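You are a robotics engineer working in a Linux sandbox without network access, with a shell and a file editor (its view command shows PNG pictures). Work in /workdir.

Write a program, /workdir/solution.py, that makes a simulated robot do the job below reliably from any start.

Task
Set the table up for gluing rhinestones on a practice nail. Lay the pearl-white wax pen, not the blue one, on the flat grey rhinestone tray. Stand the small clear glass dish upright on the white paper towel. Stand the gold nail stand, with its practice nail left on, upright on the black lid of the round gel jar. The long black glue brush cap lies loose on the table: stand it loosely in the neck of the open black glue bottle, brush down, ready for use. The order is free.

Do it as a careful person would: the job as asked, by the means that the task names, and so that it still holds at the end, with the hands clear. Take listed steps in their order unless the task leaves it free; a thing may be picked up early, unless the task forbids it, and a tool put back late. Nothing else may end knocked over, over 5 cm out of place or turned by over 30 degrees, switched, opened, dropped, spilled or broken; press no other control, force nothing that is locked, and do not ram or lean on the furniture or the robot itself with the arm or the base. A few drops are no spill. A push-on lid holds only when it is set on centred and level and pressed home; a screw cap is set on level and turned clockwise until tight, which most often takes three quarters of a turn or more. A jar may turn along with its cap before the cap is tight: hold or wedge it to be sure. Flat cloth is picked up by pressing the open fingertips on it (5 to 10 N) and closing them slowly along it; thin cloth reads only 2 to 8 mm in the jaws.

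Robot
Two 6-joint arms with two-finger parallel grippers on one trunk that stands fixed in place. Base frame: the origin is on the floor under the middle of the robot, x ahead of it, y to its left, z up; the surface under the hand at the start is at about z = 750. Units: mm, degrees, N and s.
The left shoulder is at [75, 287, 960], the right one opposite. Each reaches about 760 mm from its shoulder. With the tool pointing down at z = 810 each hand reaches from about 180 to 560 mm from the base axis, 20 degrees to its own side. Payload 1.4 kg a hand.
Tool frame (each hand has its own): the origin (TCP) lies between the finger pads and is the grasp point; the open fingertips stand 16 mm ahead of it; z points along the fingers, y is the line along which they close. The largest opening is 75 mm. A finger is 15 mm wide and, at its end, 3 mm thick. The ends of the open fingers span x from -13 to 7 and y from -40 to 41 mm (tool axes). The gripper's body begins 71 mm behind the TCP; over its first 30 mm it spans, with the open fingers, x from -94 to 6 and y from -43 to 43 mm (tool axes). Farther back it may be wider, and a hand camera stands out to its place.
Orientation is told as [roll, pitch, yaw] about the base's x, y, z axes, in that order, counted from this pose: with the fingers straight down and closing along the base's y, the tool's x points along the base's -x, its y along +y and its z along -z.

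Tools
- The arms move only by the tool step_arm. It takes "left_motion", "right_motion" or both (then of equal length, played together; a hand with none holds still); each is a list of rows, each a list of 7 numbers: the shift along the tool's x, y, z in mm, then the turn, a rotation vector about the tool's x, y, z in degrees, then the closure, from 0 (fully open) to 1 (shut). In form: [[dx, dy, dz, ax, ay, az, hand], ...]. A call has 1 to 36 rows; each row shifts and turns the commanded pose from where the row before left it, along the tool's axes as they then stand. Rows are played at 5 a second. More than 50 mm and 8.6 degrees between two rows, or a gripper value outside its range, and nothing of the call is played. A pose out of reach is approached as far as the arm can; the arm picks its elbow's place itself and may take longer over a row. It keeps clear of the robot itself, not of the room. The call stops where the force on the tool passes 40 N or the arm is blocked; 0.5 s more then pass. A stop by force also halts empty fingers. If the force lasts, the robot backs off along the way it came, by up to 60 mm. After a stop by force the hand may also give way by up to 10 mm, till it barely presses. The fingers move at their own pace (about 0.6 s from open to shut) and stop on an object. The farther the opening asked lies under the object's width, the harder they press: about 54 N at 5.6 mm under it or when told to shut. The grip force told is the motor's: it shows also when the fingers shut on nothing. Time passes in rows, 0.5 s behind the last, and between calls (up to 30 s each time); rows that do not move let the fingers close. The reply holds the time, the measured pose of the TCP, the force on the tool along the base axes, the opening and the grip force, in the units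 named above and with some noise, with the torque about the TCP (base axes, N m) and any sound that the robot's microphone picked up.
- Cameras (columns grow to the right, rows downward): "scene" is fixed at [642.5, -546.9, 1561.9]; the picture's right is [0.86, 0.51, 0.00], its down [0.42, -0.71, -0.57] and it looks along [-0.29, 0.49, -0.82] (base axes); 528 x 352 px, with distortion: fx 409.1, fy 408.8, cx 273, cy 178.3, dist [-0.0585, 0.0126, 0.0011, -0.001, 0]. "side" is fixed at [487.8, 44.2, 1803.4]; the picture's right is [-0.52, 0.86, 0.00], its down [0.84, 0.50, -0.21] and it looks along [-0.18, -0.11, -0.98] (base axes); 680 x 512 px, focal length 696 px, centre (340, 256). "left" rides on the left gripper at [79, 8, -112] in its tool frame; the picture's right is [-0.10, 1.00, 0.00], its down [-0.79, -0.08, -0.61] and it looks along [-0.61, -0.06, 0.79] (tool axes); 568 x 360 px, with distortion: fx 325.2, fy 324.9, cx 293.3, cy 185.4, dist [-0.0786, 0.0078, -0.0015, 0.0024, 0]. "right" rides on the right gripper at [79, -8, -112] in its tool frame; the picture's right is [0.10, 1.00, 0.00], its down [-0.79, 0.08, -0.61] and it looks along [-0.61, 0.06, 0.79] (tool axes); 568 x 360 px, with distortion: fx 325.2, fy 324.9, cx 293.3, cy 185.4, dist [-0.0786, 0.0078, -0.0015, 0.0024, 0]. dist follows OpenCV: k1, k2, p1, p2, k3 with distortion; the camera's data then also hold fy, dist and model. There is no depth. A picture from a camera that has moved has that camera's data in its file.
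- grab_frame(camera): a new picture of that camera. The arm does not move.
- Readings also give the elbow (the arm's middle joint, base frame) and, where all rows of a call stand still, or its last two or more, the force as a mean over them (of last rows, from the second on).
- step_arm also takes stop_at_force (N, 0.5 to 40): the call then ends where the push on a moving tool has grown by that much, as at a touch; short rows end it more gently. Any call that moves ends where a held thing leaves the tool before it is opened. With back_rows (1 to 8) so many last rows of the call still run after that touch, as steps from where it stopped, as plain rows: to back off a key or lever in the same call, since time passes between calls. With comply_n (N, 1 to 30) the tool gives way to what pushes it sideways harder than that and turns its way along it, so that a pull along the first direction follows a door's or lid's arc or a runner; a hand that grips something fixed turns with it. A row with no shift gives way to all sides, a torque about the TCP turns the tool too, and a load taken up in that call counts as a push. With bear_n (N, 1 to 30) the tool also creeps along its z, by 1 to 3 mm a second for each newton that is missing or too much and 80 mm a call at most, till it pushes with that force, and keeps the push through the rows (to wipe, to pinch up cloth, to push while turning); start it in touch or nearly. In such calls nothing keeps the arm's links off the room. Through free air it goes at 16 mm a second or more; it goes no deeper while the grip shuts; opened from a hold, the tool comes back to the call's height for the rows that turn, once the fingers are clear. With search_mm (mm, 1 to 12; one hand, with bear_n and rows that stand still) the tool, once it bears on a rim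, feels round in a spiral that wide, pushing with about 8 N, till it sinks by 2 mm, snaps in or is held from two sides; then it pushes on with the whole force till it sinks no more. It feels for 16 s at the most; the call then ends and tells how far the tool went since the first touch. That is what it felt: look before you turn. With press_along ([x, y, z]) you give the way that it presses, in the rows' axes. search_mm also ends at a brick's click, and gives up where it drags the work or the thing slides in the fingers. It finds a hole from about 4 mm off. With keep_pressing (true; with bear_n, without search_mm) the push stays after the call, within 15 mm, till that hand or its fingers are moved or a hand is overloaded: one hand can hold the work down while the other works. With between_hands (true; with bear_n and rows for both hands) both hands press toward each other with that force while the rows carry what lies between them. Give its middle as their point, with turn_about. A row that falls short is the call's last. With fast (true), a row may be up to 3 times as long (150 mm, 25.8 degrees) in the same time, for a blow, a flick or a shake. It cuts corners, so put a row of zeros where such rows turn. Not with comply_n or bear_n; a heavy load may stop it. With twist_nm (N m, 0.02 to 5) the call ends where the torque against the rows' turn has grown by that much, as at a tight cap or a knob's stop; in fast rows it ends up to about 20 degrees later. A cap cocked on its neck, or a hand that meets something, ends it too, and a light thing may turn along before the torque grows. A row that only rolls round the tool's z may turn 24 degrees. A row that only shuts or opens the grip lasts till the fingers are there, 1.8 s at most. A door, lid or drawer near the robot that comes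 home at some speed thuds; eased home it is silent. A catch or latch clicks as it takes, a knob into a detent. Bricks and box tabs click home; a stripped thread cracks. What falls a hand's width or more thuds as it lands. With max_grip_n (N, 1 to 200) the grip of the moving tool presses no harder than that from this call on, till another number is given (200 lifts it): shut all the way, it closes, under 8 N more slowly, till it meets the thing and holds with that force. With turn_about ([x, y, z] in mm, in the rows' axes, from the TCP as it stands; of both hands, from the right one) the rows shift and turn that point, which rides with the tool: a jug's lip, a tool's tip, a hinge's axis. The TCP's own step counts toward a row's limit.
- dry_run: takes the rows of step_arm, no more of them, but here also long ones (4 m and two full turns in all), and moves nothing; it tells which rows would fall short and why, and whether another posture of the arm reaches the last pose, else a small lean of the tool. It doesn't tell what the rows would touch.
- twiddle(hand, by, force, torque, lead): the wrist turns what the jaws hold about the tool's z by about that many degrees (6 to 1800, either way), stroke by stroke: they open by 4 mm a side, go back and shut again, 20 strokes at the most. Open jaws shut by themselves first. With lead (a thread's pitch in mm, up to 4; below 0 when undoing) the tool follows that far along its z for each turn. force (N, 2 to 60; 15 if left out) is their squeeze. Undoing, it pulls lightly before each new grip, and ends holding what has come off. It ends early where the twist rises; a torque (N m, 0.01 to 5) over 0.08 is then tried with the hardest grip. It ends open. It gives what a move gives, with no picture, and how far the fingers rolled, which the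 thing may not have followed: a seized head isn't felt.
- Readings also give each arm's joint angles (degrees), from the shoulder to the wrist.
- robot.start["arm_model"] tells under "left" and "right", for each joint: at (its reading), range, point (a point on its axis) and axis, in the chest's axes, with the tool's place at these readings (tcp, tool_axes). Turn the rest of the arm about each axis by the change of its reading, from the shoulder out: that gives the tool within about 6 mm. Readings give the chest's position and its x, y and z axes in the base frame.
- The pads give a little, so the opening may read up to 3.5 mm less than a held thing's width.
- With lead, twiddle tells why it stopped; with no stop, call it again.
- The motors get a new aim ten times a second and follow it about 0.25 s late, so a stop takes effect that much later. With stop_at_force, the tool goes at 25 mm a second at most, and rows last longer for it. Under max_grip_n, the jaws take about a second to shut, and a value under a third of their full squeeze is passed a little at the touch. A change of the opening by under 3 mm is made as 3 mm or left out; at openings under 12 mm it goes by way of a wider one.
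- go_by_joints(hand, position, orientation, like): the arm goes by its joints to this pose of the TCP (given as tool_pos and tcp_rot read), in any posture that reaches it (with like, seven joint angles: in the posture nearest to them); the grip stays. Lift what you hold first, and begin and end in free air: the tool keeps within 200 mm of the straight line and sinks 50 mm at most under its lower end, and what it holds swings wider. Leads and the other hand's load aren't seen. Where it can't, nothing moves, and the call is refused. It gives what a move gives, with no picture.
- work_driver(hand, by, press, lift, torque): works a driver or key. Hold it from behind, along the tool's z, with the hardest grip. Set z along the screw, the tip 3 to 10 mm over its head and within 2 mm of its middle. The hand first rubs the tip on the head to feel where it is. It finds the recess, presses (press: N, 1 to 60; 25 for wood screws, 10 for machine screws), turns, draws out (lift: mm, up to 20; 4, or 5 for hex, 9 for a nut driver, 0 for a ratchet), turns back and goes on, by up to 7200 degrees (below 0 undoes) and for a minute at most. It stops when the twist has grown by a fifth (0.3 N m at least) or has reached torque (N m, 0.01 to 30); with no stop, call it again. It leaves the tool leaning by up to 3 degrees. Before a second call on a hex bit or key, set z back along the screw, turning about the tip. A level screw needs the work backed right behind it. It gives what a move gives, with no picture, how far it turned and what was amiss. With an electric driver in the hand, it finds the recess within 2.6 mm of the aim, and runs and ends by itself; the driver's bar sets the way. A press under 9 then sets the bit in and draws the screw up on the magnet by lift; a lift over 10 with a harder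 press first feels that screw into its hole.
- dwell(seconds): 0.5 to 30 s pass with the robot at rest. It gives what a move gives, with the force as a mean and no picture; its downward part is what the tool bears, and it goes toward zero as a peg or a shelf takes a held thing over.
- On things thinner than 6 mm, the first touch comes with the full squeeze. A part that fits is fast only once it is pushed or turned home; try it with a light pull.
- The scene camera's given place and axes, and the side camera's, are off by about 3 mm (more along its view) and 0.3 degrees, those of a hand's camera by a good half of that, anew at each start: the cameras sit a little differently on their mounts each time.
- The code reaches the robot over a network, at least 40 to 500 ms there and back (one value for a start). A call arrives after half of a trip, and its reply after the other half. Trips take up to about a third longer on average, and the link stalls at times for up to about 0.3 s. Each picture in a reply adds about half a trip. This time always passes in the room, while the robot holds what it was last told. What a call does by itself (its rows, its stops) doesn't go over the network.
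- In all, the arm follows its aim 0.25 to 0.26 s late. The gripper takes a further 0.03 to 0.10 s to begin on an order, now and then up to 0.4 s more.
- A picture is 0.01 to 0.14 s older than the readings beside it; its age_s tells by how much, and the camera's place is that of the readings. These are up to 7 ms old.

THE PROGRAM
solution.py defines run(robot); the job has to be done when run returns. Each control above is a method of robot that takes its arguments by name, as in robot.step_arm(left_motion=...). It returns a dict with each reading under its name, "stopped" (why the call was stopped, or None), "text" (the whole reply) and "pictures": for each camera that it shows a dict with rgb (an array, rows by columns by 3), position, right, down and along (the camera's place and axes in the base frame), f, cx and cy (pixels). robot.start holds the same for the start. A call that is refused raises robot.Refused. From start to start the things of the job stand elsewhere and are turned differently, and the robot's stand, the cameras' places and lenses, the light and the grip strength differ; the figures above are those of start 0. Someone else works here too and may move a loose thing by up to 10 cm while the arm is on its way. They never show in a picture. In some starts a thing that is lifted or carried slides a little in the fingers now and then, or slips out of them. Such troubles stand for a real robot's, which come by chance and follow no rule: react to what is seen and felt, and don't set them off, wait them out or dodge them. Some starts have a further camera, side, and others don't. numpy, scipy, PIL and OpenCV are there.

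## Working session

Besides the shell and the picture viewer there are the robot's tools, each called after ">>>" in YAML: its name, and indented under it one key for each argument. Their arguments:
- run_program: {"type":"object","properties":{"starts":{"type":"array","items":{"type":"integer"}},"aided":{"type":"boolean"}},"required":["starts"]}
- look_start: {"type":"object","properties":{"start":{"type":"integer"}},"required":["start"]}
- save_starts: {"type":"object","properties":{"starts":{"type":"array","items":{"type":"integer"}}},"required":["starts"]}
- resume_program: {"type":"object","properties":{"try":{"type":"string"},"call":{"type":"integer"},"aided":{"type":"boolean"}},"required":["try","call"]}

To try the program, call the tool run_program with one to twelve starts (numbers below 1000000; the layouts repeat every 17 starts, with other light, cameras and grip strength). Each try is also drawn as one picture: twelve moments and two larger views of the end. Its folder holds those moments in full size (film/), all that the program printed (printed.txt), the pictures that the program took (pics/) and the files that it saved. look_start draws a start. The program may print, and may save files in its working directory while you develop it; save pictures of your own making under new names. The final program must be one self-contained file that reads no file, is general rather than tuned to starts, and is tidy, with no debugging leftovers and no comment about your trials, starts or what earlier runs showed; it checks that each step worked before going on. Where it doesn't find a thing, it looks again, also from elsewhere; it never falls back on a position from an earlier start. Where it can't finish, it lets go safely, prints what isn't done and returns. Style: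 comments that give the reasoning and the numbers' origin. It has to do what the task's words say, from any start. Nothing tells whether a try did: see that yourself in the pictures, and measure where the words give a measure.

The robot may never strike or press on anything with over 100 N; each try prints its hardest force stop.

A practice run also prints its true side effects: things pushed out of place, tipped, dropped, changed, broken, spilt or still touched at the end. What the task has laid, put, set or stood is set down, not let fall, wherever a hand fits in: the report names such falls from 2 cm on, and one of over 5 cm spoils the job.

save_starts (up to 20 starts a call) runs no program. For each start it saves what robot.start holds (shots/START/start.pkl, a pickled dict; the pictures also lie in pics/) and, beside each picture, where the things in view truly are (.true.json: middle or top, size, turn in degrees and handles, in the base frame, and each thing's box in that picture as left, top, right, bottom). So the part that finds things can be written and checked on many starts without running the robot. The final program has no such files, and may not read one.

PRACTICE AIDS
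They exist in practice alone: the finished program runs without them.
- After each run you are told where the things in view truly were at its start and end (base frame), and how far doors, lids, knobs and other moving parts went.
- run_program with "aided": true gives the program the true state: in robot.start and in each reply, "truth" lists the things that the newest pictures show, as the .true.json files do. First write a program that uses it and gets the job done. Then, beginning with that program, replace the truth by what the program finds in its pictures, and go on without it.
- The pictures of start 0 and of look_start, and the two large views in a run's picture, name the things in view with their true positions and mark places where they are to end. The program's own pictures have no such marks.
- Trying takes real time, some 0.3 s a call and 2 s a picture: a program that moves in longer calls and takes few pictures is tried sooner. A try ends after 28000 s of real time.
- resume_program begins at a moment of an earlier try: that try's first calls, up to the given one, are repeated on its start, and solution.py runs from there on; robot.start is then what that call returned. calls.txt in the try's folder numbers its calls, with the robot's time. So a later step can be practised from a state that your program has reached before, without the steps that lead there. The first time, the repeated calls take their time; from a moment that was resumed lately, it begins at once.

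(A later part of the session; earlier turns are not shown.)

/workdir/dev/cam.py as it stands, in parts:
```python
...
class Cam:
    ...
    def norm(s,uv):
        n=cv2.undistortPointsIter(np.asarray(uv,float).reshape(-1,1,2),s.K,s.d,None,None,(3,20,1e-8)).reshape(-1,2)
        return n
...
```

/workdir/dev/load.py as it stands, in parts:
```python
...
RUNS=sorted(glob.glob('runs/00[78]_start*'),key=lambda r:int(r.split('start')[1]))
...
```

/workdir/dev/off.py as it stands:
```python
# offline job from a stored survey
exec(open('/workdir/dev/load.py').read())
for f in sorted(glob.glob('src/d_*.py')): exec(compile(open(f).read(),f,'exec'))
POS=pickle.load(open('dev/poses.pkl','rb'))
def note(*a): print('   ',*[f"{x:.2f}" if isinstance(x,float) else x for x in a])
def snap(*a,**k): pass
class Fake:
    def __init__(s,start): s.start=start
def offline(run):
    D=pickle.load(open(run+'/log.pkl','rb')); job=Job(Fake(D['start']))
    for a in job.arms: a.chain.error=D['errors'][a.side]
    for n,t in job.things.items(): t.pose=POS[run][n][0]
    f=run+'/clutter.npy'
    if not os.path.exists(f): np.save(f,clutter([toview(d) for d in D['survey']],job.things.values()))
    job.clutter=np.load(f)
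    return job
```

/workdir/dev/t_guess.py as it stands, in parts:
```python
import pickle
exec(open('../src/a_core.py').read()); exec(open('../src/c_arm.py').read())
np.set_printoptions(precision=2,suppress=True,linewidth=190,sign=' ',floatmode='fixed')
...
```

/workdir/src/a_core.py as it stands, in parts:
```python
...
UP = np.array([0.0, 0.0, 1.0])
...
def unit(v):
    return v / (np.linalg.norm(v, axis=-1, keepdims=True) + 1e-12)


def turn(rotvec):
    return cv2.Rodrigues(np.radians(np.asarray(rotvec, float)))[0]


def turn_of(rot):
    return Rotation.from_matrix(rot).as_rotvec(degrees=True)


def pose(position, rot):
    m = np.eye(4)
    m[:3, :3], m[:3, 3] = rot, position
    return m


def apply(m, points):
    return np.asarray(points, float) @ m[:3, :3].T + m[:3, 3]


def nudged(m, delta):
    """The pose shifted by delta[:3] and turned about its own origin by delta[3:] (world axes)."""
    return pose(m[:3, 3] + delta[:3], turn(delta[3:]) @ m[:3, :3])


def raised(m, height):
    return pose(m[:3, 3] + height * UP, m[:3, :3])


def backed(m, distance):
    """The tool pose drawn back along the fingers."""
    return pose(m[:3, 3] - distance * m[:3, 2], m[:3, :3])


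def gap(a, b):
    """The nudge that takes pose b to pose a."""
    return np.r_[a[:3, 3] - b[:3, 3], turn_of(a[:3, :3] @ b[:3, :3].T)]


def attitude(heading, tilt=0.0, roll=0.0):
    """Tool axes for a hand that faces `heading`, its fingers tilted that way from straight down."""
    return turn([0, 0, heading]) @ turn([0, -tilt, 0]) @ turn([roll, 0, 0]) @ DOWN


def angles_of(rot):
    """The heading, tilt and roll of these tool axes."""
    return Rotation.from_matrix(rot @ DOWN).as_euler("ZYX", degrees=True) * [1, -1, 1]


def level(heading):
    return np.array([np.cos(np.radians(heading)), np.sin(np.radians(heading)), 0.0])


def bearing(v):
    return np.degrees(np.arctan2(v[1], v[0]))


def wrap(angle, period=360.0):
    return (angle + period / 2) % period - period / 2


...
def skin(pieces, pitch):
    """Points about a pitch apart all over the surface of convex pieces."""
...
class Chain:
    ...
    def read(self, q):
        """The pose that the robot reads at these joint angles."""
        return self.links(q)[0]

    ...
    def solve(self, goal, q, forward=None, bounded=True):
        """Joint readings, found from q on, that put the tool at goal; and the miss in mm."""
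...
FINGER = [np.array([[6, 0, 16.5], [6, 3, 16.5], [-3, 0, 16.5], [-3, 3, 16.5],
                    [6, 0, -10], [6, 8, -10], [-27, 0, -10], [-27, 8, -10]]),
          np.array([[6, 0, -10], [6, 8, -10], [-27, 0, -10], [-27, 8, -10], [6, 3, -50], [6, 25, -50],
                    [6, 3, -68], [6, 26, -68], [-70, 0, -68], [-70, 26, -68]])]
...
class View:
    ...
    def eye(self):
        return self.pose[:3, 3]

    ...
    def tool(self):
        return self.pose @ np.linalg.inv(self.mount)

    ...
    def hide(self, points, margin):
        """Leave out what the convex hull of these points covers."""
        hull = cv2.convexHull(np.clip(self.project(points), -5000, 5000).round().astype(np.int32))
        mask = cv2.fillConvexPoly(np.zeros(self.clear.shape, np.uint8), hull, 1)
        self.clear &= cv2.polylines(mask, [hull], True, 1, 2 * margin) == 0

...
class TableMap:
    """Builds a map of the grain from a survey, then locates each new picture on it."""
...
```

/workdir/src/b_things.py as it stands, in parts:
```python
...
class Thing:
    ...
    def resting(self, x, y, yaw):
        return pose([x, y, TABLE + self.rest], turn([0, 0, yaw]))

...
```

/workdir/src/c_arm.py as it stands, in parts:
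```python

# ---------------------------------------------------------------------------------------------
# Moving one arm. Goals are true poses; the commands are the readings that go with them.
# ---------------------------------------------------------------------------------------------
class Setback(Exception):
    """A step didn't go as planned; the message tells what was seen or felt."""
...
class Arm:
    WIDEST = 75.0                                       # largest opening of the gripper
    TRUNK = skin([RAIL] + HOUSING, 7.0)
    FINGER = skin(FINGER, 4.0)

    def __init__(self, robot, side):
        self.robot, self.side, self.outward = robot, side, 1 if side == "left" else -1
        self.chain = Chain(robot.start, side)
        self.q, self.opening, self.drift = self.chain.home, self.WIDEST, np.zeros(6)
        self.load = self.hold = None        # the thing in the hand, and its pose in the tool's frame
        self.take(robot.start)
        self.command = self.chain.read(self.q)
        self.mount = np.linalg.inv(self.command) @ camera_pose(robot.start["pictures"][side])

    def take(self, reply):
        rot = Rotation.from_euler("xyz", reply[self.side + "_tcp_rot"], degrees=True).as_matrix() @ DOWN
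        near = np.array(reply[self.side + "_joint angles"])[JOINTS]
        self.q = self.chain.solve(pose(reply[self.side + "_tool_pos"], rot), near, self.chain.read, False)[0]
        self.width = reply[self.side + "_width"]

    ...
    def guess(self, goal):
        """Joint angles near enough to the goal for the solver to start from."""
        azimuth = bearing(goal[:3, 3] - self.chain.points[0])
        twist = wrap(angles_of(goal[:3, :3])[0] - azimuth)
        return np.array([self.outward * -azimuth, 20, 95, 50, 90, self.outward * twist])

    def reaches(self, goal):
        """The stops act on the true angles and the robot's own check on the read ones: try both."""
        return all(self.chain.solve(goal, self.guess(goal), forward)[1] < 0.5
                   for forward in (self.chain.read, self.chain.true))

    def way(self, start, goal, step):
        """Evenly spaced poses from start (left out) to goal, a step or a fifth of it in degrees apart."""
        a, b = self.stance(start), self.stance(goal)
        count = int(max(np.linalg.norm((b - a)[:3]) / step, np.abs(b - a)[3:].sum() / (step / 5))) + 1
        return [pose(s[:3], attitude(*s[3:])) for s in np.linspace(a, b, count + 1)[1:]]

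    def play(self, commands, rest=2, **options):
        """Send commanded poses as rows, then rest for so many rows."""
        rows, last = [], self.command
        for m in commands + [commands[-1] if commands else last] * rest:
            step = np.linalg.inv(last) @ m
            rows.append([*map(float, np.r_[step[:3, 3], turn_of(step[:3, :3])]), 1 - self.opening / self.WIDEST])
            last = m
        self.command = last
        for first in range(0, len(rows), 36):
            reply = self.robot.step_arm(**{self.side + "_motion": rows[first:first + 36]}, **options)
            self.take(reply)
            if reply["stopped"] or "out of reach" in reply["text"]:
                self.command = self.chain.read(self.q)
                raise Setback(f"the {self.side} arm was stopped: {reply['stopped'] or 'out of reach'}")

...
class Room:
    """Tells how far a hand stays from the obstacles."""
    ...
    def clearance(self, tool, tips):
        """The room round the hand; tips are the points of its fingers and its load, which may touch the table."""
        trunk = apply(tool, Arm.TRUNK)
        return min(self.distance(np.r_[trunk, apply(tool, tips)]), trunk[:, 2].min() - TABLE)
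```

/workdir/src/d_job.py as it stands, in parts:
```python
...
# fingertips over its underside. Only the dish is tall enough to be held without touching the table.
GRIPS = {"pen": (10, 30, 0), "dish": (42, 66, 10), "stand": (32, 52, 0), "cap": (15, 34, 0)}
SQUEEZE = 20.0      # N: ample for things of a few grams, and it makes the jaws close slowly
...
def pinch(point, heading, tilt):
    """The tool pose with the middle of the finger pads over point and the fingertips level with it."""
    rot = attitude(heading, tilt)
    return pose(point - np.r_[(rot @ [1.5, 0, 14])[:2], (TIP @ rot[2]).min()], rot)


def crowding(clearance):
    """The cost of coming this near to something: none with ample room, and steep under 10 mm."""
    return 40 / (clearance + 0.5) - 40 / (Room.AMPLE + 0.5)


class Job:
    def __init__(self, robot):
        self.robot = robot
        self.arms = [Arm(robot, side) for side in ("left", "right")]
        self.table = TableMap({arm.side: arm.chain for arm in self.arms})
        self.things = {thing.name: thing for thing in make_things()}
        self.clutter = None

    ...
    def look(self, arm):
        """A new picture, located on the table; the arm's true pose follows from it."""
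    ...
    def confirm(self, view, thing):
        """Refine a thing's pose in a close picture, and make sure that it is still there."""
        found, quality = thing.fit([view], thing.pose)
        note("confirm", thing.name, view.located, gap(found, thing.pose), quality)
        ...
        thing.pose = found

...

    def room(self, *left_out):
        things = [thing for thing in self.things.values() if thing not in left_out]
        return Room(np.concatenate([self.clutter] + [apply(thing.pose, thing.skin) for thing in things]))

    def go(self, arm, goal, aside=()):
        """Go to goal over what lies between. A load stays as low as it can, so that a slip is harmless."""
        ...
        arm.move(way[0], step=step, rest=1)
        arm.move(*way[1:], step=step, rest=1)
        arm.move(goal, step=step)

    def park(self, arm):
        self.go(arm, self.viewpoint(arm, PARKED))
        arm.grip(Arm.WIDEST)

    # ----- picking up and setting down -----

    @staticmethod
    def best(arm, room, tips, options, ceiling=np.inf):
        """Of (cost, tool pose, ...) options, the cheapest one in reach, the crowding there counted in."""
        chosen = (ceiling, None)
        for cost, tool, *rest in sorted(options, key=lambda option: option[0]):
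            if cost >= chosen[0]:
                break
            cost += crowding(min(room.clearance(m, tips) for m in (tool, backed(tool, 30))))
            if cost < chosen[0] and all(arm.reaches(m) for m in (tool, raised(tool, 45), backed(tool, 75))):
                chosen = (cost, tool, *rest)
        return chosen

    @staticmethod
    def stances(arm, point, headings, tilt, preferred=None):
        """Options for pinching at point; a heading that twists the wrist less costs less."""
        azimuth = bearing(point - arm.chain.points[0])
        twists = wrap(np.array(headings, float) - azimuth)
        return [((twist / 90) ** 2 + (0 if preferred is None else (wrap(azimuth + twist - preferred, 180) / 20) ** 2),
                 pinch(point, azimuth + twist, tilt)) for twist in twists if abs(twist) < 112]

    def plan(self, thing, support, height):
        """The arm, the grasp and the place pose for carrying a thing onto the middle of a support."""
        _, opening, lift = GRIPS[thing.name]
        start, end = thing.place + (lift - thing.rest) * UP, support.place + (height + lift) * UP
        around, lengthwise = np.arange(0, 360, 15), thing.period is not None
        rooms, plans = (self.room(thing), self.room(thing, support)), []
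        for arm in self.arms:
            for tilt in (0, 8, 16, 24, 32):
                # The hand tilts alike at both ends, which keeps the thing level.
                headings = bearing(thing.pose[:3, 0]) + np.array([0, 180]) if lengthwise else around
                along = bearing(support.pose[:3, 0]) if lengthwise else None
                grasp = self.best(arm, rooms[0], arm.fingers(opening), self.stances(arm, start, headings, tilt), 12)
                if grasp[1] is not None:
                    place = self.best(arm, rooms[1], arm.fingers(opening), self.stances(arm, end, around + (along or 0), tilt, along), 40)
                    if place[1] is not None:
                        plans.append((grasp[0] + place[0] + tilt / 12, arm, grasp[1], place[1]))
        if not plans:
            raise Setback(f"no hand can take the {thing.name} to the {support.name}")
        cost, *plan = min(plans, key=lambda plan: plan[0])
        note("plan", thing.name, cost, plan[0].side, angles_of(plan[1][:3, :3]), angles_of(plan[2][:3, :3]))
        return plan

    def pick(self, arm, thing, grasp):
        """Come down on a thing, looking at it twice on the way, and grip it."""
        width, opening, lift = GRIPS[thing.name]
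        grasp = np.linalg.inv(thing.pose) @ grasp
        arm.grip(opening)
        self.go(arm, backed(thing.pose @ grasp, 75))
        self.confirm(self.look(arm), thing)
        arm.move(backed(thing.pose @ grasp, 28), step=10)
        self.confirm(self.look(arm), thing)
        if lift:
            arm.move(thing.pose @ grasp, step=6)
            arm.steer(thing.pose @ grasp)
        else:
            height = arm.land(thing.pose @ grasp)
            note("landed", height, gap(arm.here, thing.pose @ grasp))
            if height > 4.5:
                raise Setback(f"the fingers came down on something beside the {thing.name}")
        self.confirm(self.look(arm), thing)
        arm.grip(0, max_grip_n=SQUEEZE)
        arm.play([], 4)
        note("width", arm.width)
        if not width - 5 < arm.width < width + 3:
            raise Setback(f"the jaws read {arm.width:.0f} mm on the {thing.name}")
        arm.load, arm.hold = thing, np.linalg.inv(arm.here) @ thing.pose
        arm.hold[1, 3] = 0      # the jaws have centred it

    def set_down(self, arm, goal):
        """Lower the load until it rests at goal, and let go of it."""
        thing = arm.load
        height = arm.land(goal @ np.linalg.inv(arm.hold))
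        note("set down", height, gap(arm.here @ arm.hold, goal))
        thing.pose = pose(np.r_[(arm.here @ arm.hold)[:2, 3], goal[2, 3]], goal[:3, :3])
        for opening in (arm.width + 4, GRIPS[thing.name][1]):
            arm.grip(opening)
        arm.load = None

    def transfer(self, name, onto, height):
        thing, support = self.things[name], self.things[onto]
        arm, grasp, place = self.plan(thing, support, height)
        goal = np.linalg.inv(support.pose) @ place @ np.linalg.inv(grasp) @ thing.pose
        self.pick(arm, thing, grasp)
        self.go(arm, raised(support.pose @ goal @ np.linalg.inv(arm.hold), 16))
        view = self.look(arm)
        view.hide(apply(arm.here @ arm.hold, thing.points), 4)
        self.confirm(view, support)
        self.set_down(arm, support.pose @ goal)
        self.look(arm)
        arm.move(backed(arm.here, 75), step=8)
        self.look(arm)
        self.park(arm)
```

```bash
cd /workdir && cp -r src /tmp/src_ctx3 && python - <<'EOF'
import re
s=open('src/c_arm.py').read()
a=s.index('    def play(self, commands')
b=s.index('# ---------------------------------------------------------------------------------------------\n# Keeping clear')
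new='''    def play(self, aims, rest=2, **options):
        """Command these joint angles row by row, then rest for so many rows."""
        rows = []
        for aim in aims + [aims[-1] if aims else self.aim] * rest:
            step = np.linalg.inv(self.chain.read(self.aim)) @ self.chain.read(aim)
            rows.append([*map(float, np.r_[step[:3, 3], turn_of(step[:3, :3])]), 1 - self.opening / self.WIDEST])
            self.aim = aim
        for first in range(0, len(rows), 36):
            reply = self.robot.step_arm(**{self.side + "_motion": rows[first:first + 36]}, **options)
            self.take(reply)
            if reply["stopped"] or "out of reach" in reply["text"]:
                self.aim = self.q
                raise Setback(f"the {self.side} arm was stopped: {reply['stopped'] or 'out of reach'}")

    def move(self, *goals, step=30.0, rest=2):
        """Go through the goals in straight lines, or as near to them as the arm reaches.

        Each joint's command is given the lead that overcomes its friction, built up quickly where
        the joint turns round. The lead is capped, so a blocked hand presses with a few newtons only.
        """
        aims, q, lead = [], self.q, np.clip(self.aim - self.q, -self.SLACK - 0.9, self.SLACK + 0.9)
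        for goal in goals:
            end = self.chain.read(self.chain.solve(goal, self.guess(goal), self.true)[0])
            for m in self.way(self.chain.read(q), end, step):
                change = self.chain.solve(m, q, self.chain.read)[0] - q
                lead = lead + change * np.clip((self.SLACK - np.sign(change) * lead) / (abs(change) + 1e-9), -0.2, 2)
                q = q + change
                aims.append(q + lead)
        self.play(aims, rest)

    def shift(self, delta, point=(0, 0, 0)):
        """Nudge the hand; it turns about that point of the tool."""
        pivot = pose(point, np.eye(3))
        self.move(nudged(self.here @ pivot, np.array(delta, float)) @ np.linalg.inv(pivot), step=2.6)

    def miss(self, goal, point=(0, 0, 0)):
        pivot = pose(point, np.eye(3))
        return gap(goal @ pivot, self.here @ pivot)

    def steer(self, goal, tolerance=1.0, point=(0, 0, 0)):
        """Correct until a point of the tool rests where it would at goal. Tells whether it does.

        Each start of a motion scatters by some 0.4 mm, so the corrections are damped and repeated.
        """
        for _ in range(14):
            miss = self.miss(goal, point)
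            if np.linalg.norm(miss[:2]) < tolerance and abs(miss[2]) < 1.5:
                return True
            self.shift(miss * self.GAIN, point)
        return False

    def land(self, goal, point=(0, 0, 0), depth=6.0):
        """Sink toward goal until the hand or its load rests on something; tell how far above goal.

        The force reading is too rough for a touch, but the joints give 2 mm for each newton: the
        hand rests where two steps of 2.5 mm have hardly moved it.
        """
        heights = [np.inf, np.inf, -self.miss(goal, point)[2]]
        while heights[-3] - heights[-1] > 1.5 and heights[-1] > -depth:
            step = self.miss(goal, point) * self.GAIN
            step[2] = -2.5
            self.shift(step, point)
            heights.append(-self.miss(goal, point)[2])
            note("   land", heights[-1], self.miss(goal, point))
        return heights[-1]

    def grip(self, opening, **options):
        """Work the jaws. That shakes the joints loose, so first drop the lead, or the hand would jump."""
        self.play([self.q], 1)
        self.opening = opening
        self.play([], 3, **options)


'''
s=s[:a]+new+s[b:]
s=s.replace('''    FINGER = skin(FINGER, 4.0)
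''','''    FINGER = skin(FINGER, 4.0)
    SLACK = np.array([0.2, 0.6, 0.3, 0.2, 0.2, 0.2])    # how far each joint trails its command, measured
    GAIN = np.array([0.6, 0.6, 0.7, 0.3, 0.3, 0.3])     # share of a miss that one correction takes up
''')
s=s.replace('''        self.command = self.chain.read(self.q)
        self.mount = np.linalg.inv(self.command) @ camera_pose''','''        self.aim = self.q                   # the joint angles that are commanded
        self.mount = np.linalg.inv(self.chain.read(self.q)) @ camera_pose''')
open('src/c_arm.py','w').write(s)
EOF
cat > dev/t_reach.py <<'EOF'
exec(open('/workdir/dev/off.py').read())
job=offline(RUNS[0]); arm=job.arms[1]
print(arm.chain.low,arm.chain.high,arm.chain.points[0])
for tilt in (-25,-30,-35):
    print('tilt',tilt,' twist',*[f"{t:4d}" for t in range(-110,111,10)])
    for r in range(300,560,25):
        p=arm.chain.points[0]*[1,1,0]+r*level(35)+750*UP
        row=[]
        for tw in range(-110,111,10):
            m=pinch(p,35+tw,tilt); row.append(sum(arm.reaches(x)*k for k,x in ((1,m),(2,backed(m,75)),(4,raised(m,45)))))
        print(f'   r {r}      ',*[f"{t:4d}" for t in row])
for tilt in (55,60,65):
    print('tilt',tilt,' twist',*[f"{t:4d}" for t in range(-110,111,10)])
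    for r in range(300,660,50):
        p=arm.chain.points[0]*[1,1,0]+r*level(35)+820*UP
        row=[]
        for tw in range(-110,111,10):
            m=pose(p,attitude(35+tw,tilt)); row.append(sum(arm.reaches(x)*k for k,x in ((1,m),(2,backed(m,50)),(4,raised(m,65)))))
        print(f'   r {r}      ',*[f"{t:4d}" for t in row])
for run in RUNS:
    P=POS[run]; c=P['cap'][0]; b=P['bottle'][0]
    print(run[-2:],'cap',c[:2,3],round(bearing(c[:3,0])),'bottle',b[:2,3],'R',round(np.hypot(*(b[:2,3]-[60,-300]))),round(bearing(b[:2,3]-[60,-300])),'L',round(np.hypot(*(b[:2,3]-[60,300]))),round(bearing(b[:2,3]-[60,300])))
EOF
time python dev/t_reach.py
```

```text
[-143.00  -83.00   27.00  -83.00   10.00 -112.00] [ 168.00  113.00  160.00   83.00  170.00  112.00] [  60.02 -299.88  919.00]
tilt -25  twist -110 -100  -90  -80  -70  -60  -50  -40  -30  -20  -10    0   10   20   30   40   50   60   70   80   90  100  110
   r 300          7    7    7    7    7    7    7    7    7    7    5    5    5    7    7    7    7    7    7    7    7    7    7
   r 325          7    7    7    7    7    7    7    7    5    5    5    5    5    5    5    7    7    7    7    7    7    7    7
   r 350          7    7    7    7    7    7    7    5    5    5    1    1    1    5    5    5    7    7    7    7    7    7    7
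   r 375          7    7    7    7    7    7    5    5    1    0    0    0    0    0    1    5    5    7    7    7    7    7    7
   r 400          7    7    7    7    7    5    1    0    0    0    0    0    0    0    0    0    1    5    7    7    7    7    7
   r 425          7    7    7    7    5    1    0    0    0    0    0    0    0    0    0    0    0    1    5    7    7    7    7
   r 450          7    7    7    7    1    0    0    0    0    0    0    0    0    0    0    0    0    0    1    7    7    7    7
   r 475          7    7    7    5    0    0    0    0    0    0    0    0    0    0    0    0    0    0    0    5    7    7    7
   r 500          7    7    5    0    0    0    0    0    0    0    0    0    0    0    0    0    0    0    0    0    5    7    7
   r 525          7    7    0    0    0    0    0    0    0    0    0    0    0    0    0    0    0    0    0    0    0    7    7
   r 550          7    0    0    0    0    0    0    0    0    0    0    0    0    0    0    0    0    0    0    0    0    0    7
tilt -30  twist -110 -100  -90  -80  -70  -60  -50  -40  -30  -20  -10    0   10   20   30   40   50   60   70   80   90  100  110
   r 300          7    7    7    7    7    7    7    5    5    5    5    5    5    5    5    5    7    7    7    7    7    7    7
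   r 325          7    7    7    7    7    7    5    5    5    1    1    1    1    1    5    5    5    7    7    7    7    7    7
   r 350          7    7    7    7    7    7    5    1    1    0    0    0    0    0    1    1    5    7    7    7    7    7    7
   r 375          7    7    7    7    7    5    1    0    0    0    0    0    0    0    0    0    1    5    7    7    7    7    7
   r 400          7    7    7    7    5    5    0    0    0    0    0    0    0    0    0    0    0    5    5    7    7    7    7
   r 425          7    7    7    7    5    0    0    0    0    0    0    0    0    0    0    0    0    0    5    7    7    7    7
   r 450          7    7    7    5    0    0    0    0    0    0    0    0    0    0    0    0    0    0    0    5    7    7    7
   r 475          7    7    7    1    0    0    0    0    0    0    0    0    0    0    0    0    0    0    0    1    7    7    7
   r 500          7    7    5    0    0    0    0    0    0    0    0    0    0    0    0    0    0    0    0    0    5    7    7
   r 525          7    5    0    0    0    0    0    0    0    0    0    0    0    0    0    0    0    0    0    0    0    5    7
   r 550          7    0    0    0    0    0    0    0    0    0    0    0    0    0    0    0    0    0    0    0    0    0    7
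tilt -35  twist -110 -100  -90  -80  -70  -60  -50  -40  -30  -20  -10    0   10   20   30   40   50   60   70   80   90  100  110
   r 300          7    7    7    7    7    7    5    5    5    1    1    1    1    1    5    5    5    7    7    7    7    7    7
   r 325          7    7    7    7    7    5    5    1    1    0    0    0    0    0    1    1    5    5    7    7    7    7    7
   r 350          7    7    7    7    7    5    1    0    0    0    0    0    0    0    0    0    1    5    7    7    7    7    7
   r 375          7    7    7    7    5    5    0    0    0    0    0    0    0    0    0    0    0    5    5    7    7    7    7
   r 400          7    7    7    7    5    0    0    0    0    0    0    0    0    0    0    0    0    0    5    7    7    7    7
   r 425          7    7    7    5    1    0    0    0    0    0    0    0    0    0    0    0    0    0    1    5    7    7    7
   r 450          7    7    7    5    0    0    0    0    0    0    0    0    0    0    0    0    0    0    0    5    7    7    7
   r 475          7    7    5    0    0    0    0    0    0    0    0    0    0    0    0    0    0    0    0    0    5    7    7
   r 500          7    7    0    0    0    0    0    0    0    0    0    0    0    0    0    0    0    0    0    0    0    7    7
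   r 525          7    5    0    0    0    0    0    0    0    0    0    0    0    0    0    0    0    0    0    0    0    5    7
   r 550          7    0    0    0    0    0    0    0    0    0    0    0    0    0    0    0    0    0    0    0    0    0    7
tilt 55  twist -110 -100  -90  -80  -70  -60  -50  -40  -30  -20  -10    0   10   20   30   40   50   60   70   80   90  100  110
   r 300          0    0    0    5    7    7    7    7    4    4    0    0    0    0    4    7    7    7    7    5    0    0    0
   r 350          0    0    0    5    7    7    7    7    7    5    4    4    4    5    7    7    7    7    7    5    0    0    0
   r 400          0    0    0    7    7    7    7    7    7    7    7    7    7    7    7    7    7    7    7    7    0    0    0
   r 450          0    0    0    7    7    7    7    7    7    7    7    7    7    7    7    7    7    7    7    7    0    0    0
   r 500          0    0    0    7    7    7    7    7    7    7    7    7    7    7    7    7    7    7    7    7    0    0    0
   r 550          0    0    0    0    7    7    7    7    7    7    7    7    7    7    7    7    7    7    7    0    0    0    0
   r 600          0    0    0    0    0    3    7    7    7    7    7    7    7    7    7    7    7    3    0    0    0    0    0
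   r 650          0    0    0    0    0    0    2    7    7    7    7    7    7    7    7    7    2    0    0    0    0    0    0
tilt 60  twist -110 -100  -90  -80  -70  -60  -50  -40  -30  -20  -10    0   10   20   30   40   50   60   70   80   90  100  110
   r 300          0    0    0    0    5    7    7    7    4    0    0    0    0    0    0    4    7    7    5    0    0    0    0
   r 350          0    0    0    5    7    7    7    7    7    4    4    4    4    4    5    7    7    7    7    5    0    0    0
   r 400          0    0    0    5    7    7    7    7    7    7    5    5    5    7    7    7    7    7    7    5    0    0    0
   r 450          0    0    0    7    7    7    7    7    7    7    7    7    7    7    7    7    7    7    7    5    0    0    0
   r 500          0    0    0    5    7    7    7    7    7    7    7    7    7    7    7    7    7    7    7    5    0    0    0
   r 550          0    0    0    0    7    7    7    7    7    7    7    7    7    7    7    7    7    7    7    0    0    0    0
   r 600          0    0    0    0    0    7    7    7    7    7    7    7    7    7    7    7    7    7    0    0    0    0    0
   r 650          0    0    0    0    0    0    3    7    7    7    7    7    7    7    7    7    3    0    0    0    0    0    0
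tilt 65  twist -110 -100  -90  -80  -70  -60  -50  -40  -30  -20  -10    0   10   20   30   40   50   60   70   80   90  100  110
   r 300          0    0    0    0    5    7    7    6    0    0    0    0    0    0    0    4    7    7    5    0    0    0    0
   r 350          0    0    0    0    5    7    7    7    5    4    0    0    0    0    4    7    7    7    5    0    0    0    0
   r 400          0    0    0    5    7    7    7    7    7    5    5    5    5    5    7    7    7    7    7    5    0    0    0
   r 450          0    0    0    5    7    7    7    7    7    7    7    7    7    7    7    7    7    7    7    5    0    0    0
   r 500          0    0    0    1    7    7    7    7    7    7    7    7    7    7    7    7    7    7    7    1    0    0    0
   r 550          0    0    0    0    7    7    7    7    7    7    7    7    7    7    7    7    7    7    7    0    0    0    0
   r 600          0    0    0    0    0    7    7    7    7    7    7    7    7    7    7    7    7    7    0    0    0    0    0
   r 650          0    0    0    0    0    0    7    7    7    7    7    7    7    7    7    7    7    0    0    0    0    0    0
17 cap [415.74 -65.84] -1 bottle [495.93 -55.63] R 500 29 L 563 -39
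18 cap [364.58 -18.57] -1 bottle [426.53 -66.85] R 434 32 L 519 -45
19 cap [414.76 -19.69] 0 bottle [357.62 -72.78] R 374 37 L 477 -51
20 cap [416.41 -23.91] -1 bottle [471.30 -80.24] R 466 28 L 560 -43
21 cap [417.22 -71.76] -3 bottle [ 470.20 -142.58] R 439 21 L 603 -47
22 cap [ 467.23   29.32] -1 bottle [ 387.60    1.73] R 445 43 L 443 -42
23 cap [419.07 -21.57] -1 bottle [408.70 -99.12] R 402 30 L 530 -49
24 cap [415.86 -22.54] 0 bottle [390.44 -71.47] R 402 35 L 497 -48
25 cap [414.91 -70.29] -2 bottle [ 425.09 -140.61] R 398 24 L 572 -50
26 cap [ 364.61   28.97] -1 bottle [452.89 -25.24] R 479 35 L 510 -40
27 cap [418.54 -18.19] 0 bottle [479.38 -99.53] R 465 26 L 579 -44
28 cap [467.44 -63.92] -1 bottle [ 511.08 -135.31] R 480 20 L 627 -44
29 cap [415.16 -25.35] -1 bottle [416.64 -80.18] R 419 32 L 521 -47
30 cap [414.72 -14.52] -1 bottle [479.60 -86.98] R 471 27 L 571 -43
31 cap [417.79 -15.17] 0 bottle [493.14 -66.69] R 492 28 L 568 -40
32 cap [ 469.14   27.88] -1 bottle [549.62 -32.14] R 558 29 L 592 -34
33 cap [415.64 -19.81] -1 bottle [495.04 -73.44] R 490 28 L 573 -41
real	0m48.024s
user	0m47.863s
sys	0m0.276s
```

```bash
cd /workdir && python - <<'EOF'
s=open('src/c_arm.py').read()
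s=s.replace('''            self.take(reply)
            if reply["stopped"]''','''            self.take(reply)
            self.other.take(reply)
            if reply["stopped"]''')
s=s.replace('''        self.take(robot.start)
''','''        self.other = None                   # the other arm, whose readings come with each reply
        self.take(robot.start)
''')
open('src/c_arm.py','w').write(s)

s=open('src/d_job.py').read()
a=s.index('    # ----- picking up and setting down')
s=s[:a]+'''    # ----- picking up and setting down -----

    @staticmethod
    def best(arm, room, tips, options, ceiling=40.0, back=75):
        """Of (cost, tool pose, ...) options, the cheapest one in reach, with twist and crowding counted in."""
        def twist(tool):
            return abs(wrap(angles_of(tool[:3, :3])[0] - bearing(tool[:3, 3] - arm.chain.points[0])))

        chosen = (ceiling, None)
        options = [(cost + (twist(tool) / 90) ** 2, tool, *rest) for cost, tool, *rest in options if twist(tool) < 112]
        for cost, tool, *rest in sorted(options, key=lambda option: option[0]):
            if cost >= chosen[0]:
                break
            cost += crowding(min(room.clearance(m, tips) for m in (tool, backed(tool, 30))))
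            if cost < chosen[0] and all(arm.reaches(m) for m in (tool, raised(tool, 45), backed(tool, back))):
                chosen = (cost, tool, *rest)
        return chosen

    def plan(self, thing, goals, support):
        """The arm, the grasp and the best of the (cost, pose) goals for carrying a thing level."""
        _, opening, lift, along = GRIPS[thing.name]
        start = apply(thing.pose, [along, 0, lift - thing.rest])
        headings = bearing(thing.pose[:3, 0]) + np.arange(0, 360, 180 if thing.period else 15)
        rooms, plans = (self.room(thing), self.room(thing, support)), []
        for arm in self.arms:
            for tilt in (0, 8, 16, 24, 32):
                fingers = arm.fingers(opening)
                grasp = self.best(arm, rooms[0], fingers, [(0, pinch(start, h, tilt)) for h in headings], 12)
                if grasp[1] is not None:
                    hand = np.linalg.inv(thing.pose) @ grasp[1]
                    place = self.best(arm, rooms[1], fingers, [(cost, goal @ hand, goal) for cost, goal in goals])
                    if place[1] is not None:
                        plans.append((grasp[0] + place[0] + tilt / 12, arm, grasp[1], place[2]))
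        if not plans:
            raise Setback(f"no hand can take the {thing.name} to its place")
        cost, *plan = min(plans, key=lambda plan: plan[0])
        note("plan", thing.name, cost, plan[0].side, angles_of(plan[1][:3, :3]), angles_of(plan[2][:3, :3]))
        return plan

    def pick(self, arm, thing, grasp):
        """Come down on a thing, looking at it twice on the way, and grip it."""
        width, opening, lift, _ = GRIPS[thing.name]
        grasp = np.linalg.inv(thing.pose) @ grasp
        arm.grip(opening)
        self.go(arm, backed(thing.pose @ grasp, 75))
        self.confirm(self.look(arm), thing)
        arm.move(backed(thing.pose @ grasp, 28), step=10)
        self.confirm(self.look(arm), thing)
        arm.move(raised(thing.pose @ grasp, 9), step=6)
        height = arm.land(thing.pose @ grasp, depth=1 if lift else 6)
        note("landed", height, gap(arm.here, thing.pose @ grasp))
        if height > 4.5:
            raise Setback(f"the fingers came down on something beside the {thing.name}")
        arm.grip(opening)
        self.confirm(self.look(arm), thing)
        arm.grip(0, max_grip_n=SQUEEZE)
        arm.play([], 4)
        note("width", arm.width)
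        if not width - 5 < arm.width < width + 3:
            raise Setback(f"the jaws read {arm.width:.0f} mm on the {thing.name}")
        arm.load, arm.hold = thing, np.linalg.inv(arm.here) @ thing.pose
        arm.hold[1, 3] = 0      # the jaws have centred it

    def set_down(self, arm, goal):
        """Lower the load until it rests at goal, and let go of it."""
        thing = arm.load
        height = arm.land(goal @ np.linalg.inv(arm.hold), arm.hold[:3, 3])
        note("set down", height, gap(arm.here @ arm.hold, goal))
        arm.grip(arm.width + 4)
        thing.pose = pose(np.r_[(arm.here @ arm.hold)[:2, 3], goal[2, 3]], goal[:3, :3])
        arm.load = None
        arm.grip(GRIPS[thing.name][1])
        note("opened", gap(arm.here @ arm.hold, goal))
        self.look(arm)
        arm.move(backed(arm.here, 75), step=8)
        self.look(arm)

    def carry(self, thing, goals, support=None):
        """Take a thing to the best of some (cost, pose) goals, on a support or on the table."""
        arm, grasp, goal = self.plan(thing, goals, support)
        self.pick(arm, thing, grasp)
        self.go(arm, raised(goal @ np.linalg.inv(arm.hold), 18))
        view = self.look(arm)
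        if support:
            before = support.place
            view.hide(apply(arm.here @ arm.hold, thing.points), 4)
            self.confirm(view, support)
            goal = pose(goal[:3, 3] + support.place - before, goal[:3, :3])
        self.set_down(arm, goal)
        return arm

    def transfer(self, name, onto, height):
        """Put a thing on the middle of its support; a long one is best laid along the support."""
        thing, support = self.things[name], self.things[onto]
        goals = [((wrap(yaw, 180) / 20) ** 2 if thing.period else 0,
                  support.pose @ pose((height + thing.rest) * UP, turn([0, 0, yaw]))) for yaw in range(0, 360, 15)]
        self.park(self.carry(thing, goals, support))

    # ----- the brush cap -----

    def plan_brush(self):
        """The arm and the slanted grasp that can stand the cap in the bottle, and where it must lie for it."""
        cap, bottle = self.things["cap"], self.things["bottle"]
        rooms, plans = (self.room(cap), self.room(cap, bottle)), []
        spots = [cap.resting(x, y, 0)[:3, 3] for x in range(260, 520, 25) for y in range(-250, 251, 25)]
        spots = [spot for spot in spots if rooms[0].distance(spot[None]) > 25]
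        for arm in self.arms:
            for slant in (25, 30, 35):
                hold = np.linalg.inv(pinch(np.array([7, 0, -cap.rest]), 0, -slant))
                fingers = arm.fingers(GRIPS["cap"][1])
                seats = [(0, upright(hold, heading, bottle.place + SEAT * UP)) for heading in range(-120, 121, 15)]
                seat = self.best(arm, rooms[1], fingers, seats, 12, 45)
                lyings = [(0, cap.pose)] + [(3 + np.linalg.norm(spot - cap.place) / 150,
                                            cap.resting(*spot[:2], bearing(spot - arm.chain.points[0]) + twist))
                                           for spot in spots for twist in (-95, -80, 80, 95)]
                lyings = [(cost + abs(wrap(bearing(m[:3, 0]) - bearing(cap.pose[:3, 0]))) / 120, m) for cost, m in lyings]
                grasp = self.best(arm, rooms[0], np.r_[fingers, apply(hold, cap.skin)],
                                  [(cost, m @ np.linalg.inv(hold), m) for cost, m in lyings], 16)
                if seat[1] is not None and grasp[1] is not None:
                    plans.append((seat[0] + grasp[0], arm, hold, grasp[2], angles_of(seat[1][:3, :3])[0]))
        if not plans:
            raise Setback("no hand can stand the cap in the bottle")
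        cost, *plan = min(plans, key=lambda plan: plan[0])
        note("plan brush", cost, plan[0].side, angles_of(plan[1][:3, :3].T), plan[2][:2, 3], bearing(plan[2][:3, 0]), plan[3])
        return plan

    def lookout(self, arm, hand, heading):
        """A pose near that heading from which the arm's camera sees the bottle's neck past the other hand."""
        cap, bottle = self.things["cap"], self.things["bottle"]
        neck = bottle.place + NECK * UP
        room = self.room(cap, bottle, extra=hand)
        options = []
        for turned in range(-45, 46, 15):
            for tilt in (20, 30, 40):
                for distance in (210, 235, 260, 300):
                    rot = attitude(heading + turned, tilt)
                    eye = neck - distance * rot @ unit(np.array([-0.48, 0, 0.88]))
                    if room.distance(np.linspace(neck, eye, 40)[2:]) > 6:
                        options.append((distance / 40 + (turned / 25) ** 2, pose(eye - rot @ arm.mount[:3, 3], rot)))
        cost, tool = self.best(arm, self.room(cap, extra=hand), arm.fingers(Arm.WIDEST), options, 20, 0)
        if tool is None:
            raise Setback("the other hand can't get a view of the bottle's neck")
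        note("lookout", heading, cost, angles_of(tool[:3, :3]), np.linalg.norm((tool @ arm.mount)[:3, 3] - neck))
        return tool
'''
s=s.replace('''GRIPS = {"pen": (10, 30, 0), "dish": (42, 66, 10), "stand": (32, 52, 0), "cap": (15, 34, 0)}''',
'''GRIPS = {"pen": (10, 30, 0, 0), "dish": (42, 66, 10, 0), "stand": (32, 52, 0, 0), "cap": (15, 34, 0, 18)}''')
s=s.replace('''def crowding(''','''BRUSH = np.array([-47.5, 0, 0])
NECK, SEAT = 57.0, 6.0


def upright(hold, heading, tip):
    """The tool pose that holds the cap upright with the tip of its brush there."""
    rot = attitude(heading, 60)
    across = np.cross(rot @ hold[:3, 0], UP)
    rot = turn(unit(across) * np.degrees(np.arctan2(np.linalg.norm(across), rot[2] @ hold[:3, 0]))) @ rot
    return pose(tip - rot @ apply(hold, BRUSH), rot)


def crowding(''')
s=s.replace('''    def room(self, *left_out):
        things = [thing for thing in self.things.values() if thing not in left_out]
        return Room(np.concatenate([self.clutter] + [apply(thing.pose, thing.skin) for thing in things]))
''','''    def room(self, *left_out, extra=np.zeros((0, 3))):
        things = [thing for thing in self.things.values() if thing not in left_out]
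        return Room(np.concatenate([self.clutter, extra] + [apply(thing.pose, thing.skin) for thing in things]))
''')
s=s.replace('''        self.table = TableMap(''','''        self.arms[1].other, self.arms[0].other = self.arms
        self.table = TableMap(''')
open('src/d_job.py','w').write(s)
EOF
cat > dev/t_plan.py <<'EOF'
exec(open('/workdir/dev/off.py').read())
for run in RUNS:
    job=offline(run); print(run[-2:],len(job.clutter)); t0=time.time(); T=job.things
    for n,s,h in (("pen", "tray", 8), ("dish", "towel", 1.5), ("stand", "jar", 45)):
        T[n].pose=T[s].pose@pose((h+T[n].rest)*UP,np.eye(3))
    try:
        arm,hold,lying,heading=job.plan_brush()
        t1=time.time()
        if lying is not T['cap'].pose: job.plan(T['cap'],[(0,lying)],None)
        pts=np.r_[Arm.TRUNK,arm.fingers(34)]
        hand=np.concatenate([apply(upright(hold,heading,T['bottle'].place+h*UP),pts) for h in (6,36,66)])
        for d in (60,120): job.lookout(arm.other,hand,heading+d*arm.outward)
    except Setback as e: print(e)
    print('    time',round(t1-t0,1),round(time.time()-t1,1))
EOF
time python dev/t_plan.py
```

```text
17 121930
    plan brush 5.05 right [  0.00 -30.00   0.00] [310.00 -25.00] -32.28 30.00
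    plan cap 1.79 left [-1.32 16.00  0.00] [ 147.72   -0.00 -180.00]
the other hand can't get a view of the bottle's neck
    time 13.8 0.6
18 126834
    plan brush 4.59 left [  0.00 -30.00   0.00] [ 335.00    0.00] 32.52 -45.00
    plan cap 2.62 right [-1.15 24.00  0.00] [-147.48   -0.00  180.00]
the other hand can't get a view of the bottle's neck
    time 6.8 0.7
19 126345
    plan brush 5.43 left [  0.00 -30.00   0.00] [ 435.00    0.00] 56.32 -45.00
    plan cap 0.88 right [-0.50  8.00  0.00] [-123.68   -0.00 -180.00]
the other hand can't get a view of the bottle's neck
    time 8.5 0.6
20 124478
    plan brush 4.89 left [  0.00 -30.00   0.00] [ 360.00    0.00] 35.02 -45.00
no hand can take the cap to its place
    time 7.7 0.1
21 117987
    plan brush 5.03 right [  0.00 -30.00   0.00] [310.00 -25.00] -32.29 15.00
    plan cap 1.07 right [-2.67 -0.00  0.00] [ 147.71   -0.00 -180.00]
the other hand can't get a view of the bottle's neck
    time 9.4 0.6
22 114197
    plan brush 5.38 left [  0.00 -30.00   0.00] [ 485.00   50.00] 64.52 -45.00
    plan cap 1.85 left [-1.49  8.00 -0.00] [-115.48   -0.00 -180.00]
the other hand can't get a view of the bottle's neck
    time 17.7 0.6
23 117110
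    plan brush 4.69 left [  0.00 -30.00   0.00] [ 360.00    0.00] 34.97 -45.00
    plan cap 0.18 right [-0.85 -0.00  0.00] [-145.03   -0.00  180.00]
the other hand can't get a view of the bottle's neck
    time 9.4 0.6
24 122178
    plan brush 5.24 left [  0.00 -30.00   0.00] [260.00 -25.00] 21.62 -45.00
    plan cap 0.28 right [-0.43 -0.00  0.00] [-158.38   -0.00 -180.00]
the other hand can't get a view of the bottle's neck
    time 12.8 0.6
25 118266
    plan brush 4.86 left [  0.00 -30.00   0.00] [335.00 -25.00] 30.26 -45.00
    plan cap 0.42 right [-1.89 -0.00  0.00] [-149.74   -0.00  180.00]
the other hand can't get a view of the bottle's neck
    time 8.6 0.4
26 132815
    plan brush 5.19 left [  0.00 -30.00   0.00] [260.00 -75.00] 18.10 -15.00
    plan cap 1.28 right [-1.32  8.00  0.00] [-161.90   -0.00 -180.00]
the other hand can't get a view of the bottle's neck
    time 7.3 0.6
27 131708
    plan brush 5.37 right [  0.00 -30.00   0.00] [260.00 -25.00] -26.00 15.00
    plan cap 0.90 right [-0.42 -0.00  0.00] [154.00  -0.00 180.00]
the other hand can't get a view of the bottle's neck
    time 12.2 0.6
28 111749
    plan brush 5.05 right [  0.00 -30.00   0.00] [360.00 -25.00] -37.50 15.00
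    plan cap 1.55 right [-1.11  8.00  0.00] [142.50  -0.00 180.00]
the other hand can't get a view of the bottle's neck
    time 11.1 0.6
29 139572
    plan brush 5.16 right [  0.00 -30.00   0.00] [ 285.00   50.00] -22.75 30.00
    plan cap 2.34 right [-0.99 -0.00  0.00] [ 157.25   -0.00 -180.00]
the other hand can't get a view of the bottle's neck
    time 10.9 0.7
30 140386
    plan brush 5.07 right [  0.00 -30.00   0.00] [ 285.00    0.00] -26.87 15.00
    plan cap 7.74 right [-1.19 -0.00  0.00] [153.13  -0.00 180.00]
the other hand can't get a view of the bottle's neck
    time 7.9 0.6
31 129859
    plan brush 5.10 left [  0.00 -30.00   0.00] [285.00 -25.00] 24.72 -45.00
    plan cap 1.74 right [-0.50 16.00  0.00] [-155.28   -0.00 -180.00]
the other hand can't get a view of the bottle's neck
    time 9.7 0.7
32 118385
    plan brush 5.17 right [  0.00 -30.00   0.00] [ 335.00    0.00] -32.51 15.00
    plan cap 0.97 left [-0.50  8.00 -0.00] [147.49  -0.00 180.00]
the other hand can't get a view of the bottle's neck
    time 11.2 0.7
33 134923
    plan brush 5.02 right [  0.00 -30.00   0.00] [ 310.00    0.00] -29.83 15.00
    plan cap 1.38 left [-0.79  8.00  0.00] [150.17  -0.00 180.00]
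the other hand can't get a view of the bottle's neck
    time 10.2 0.8
real	3m35.362s
user	3m33.411s
sys	0m1.814s
```

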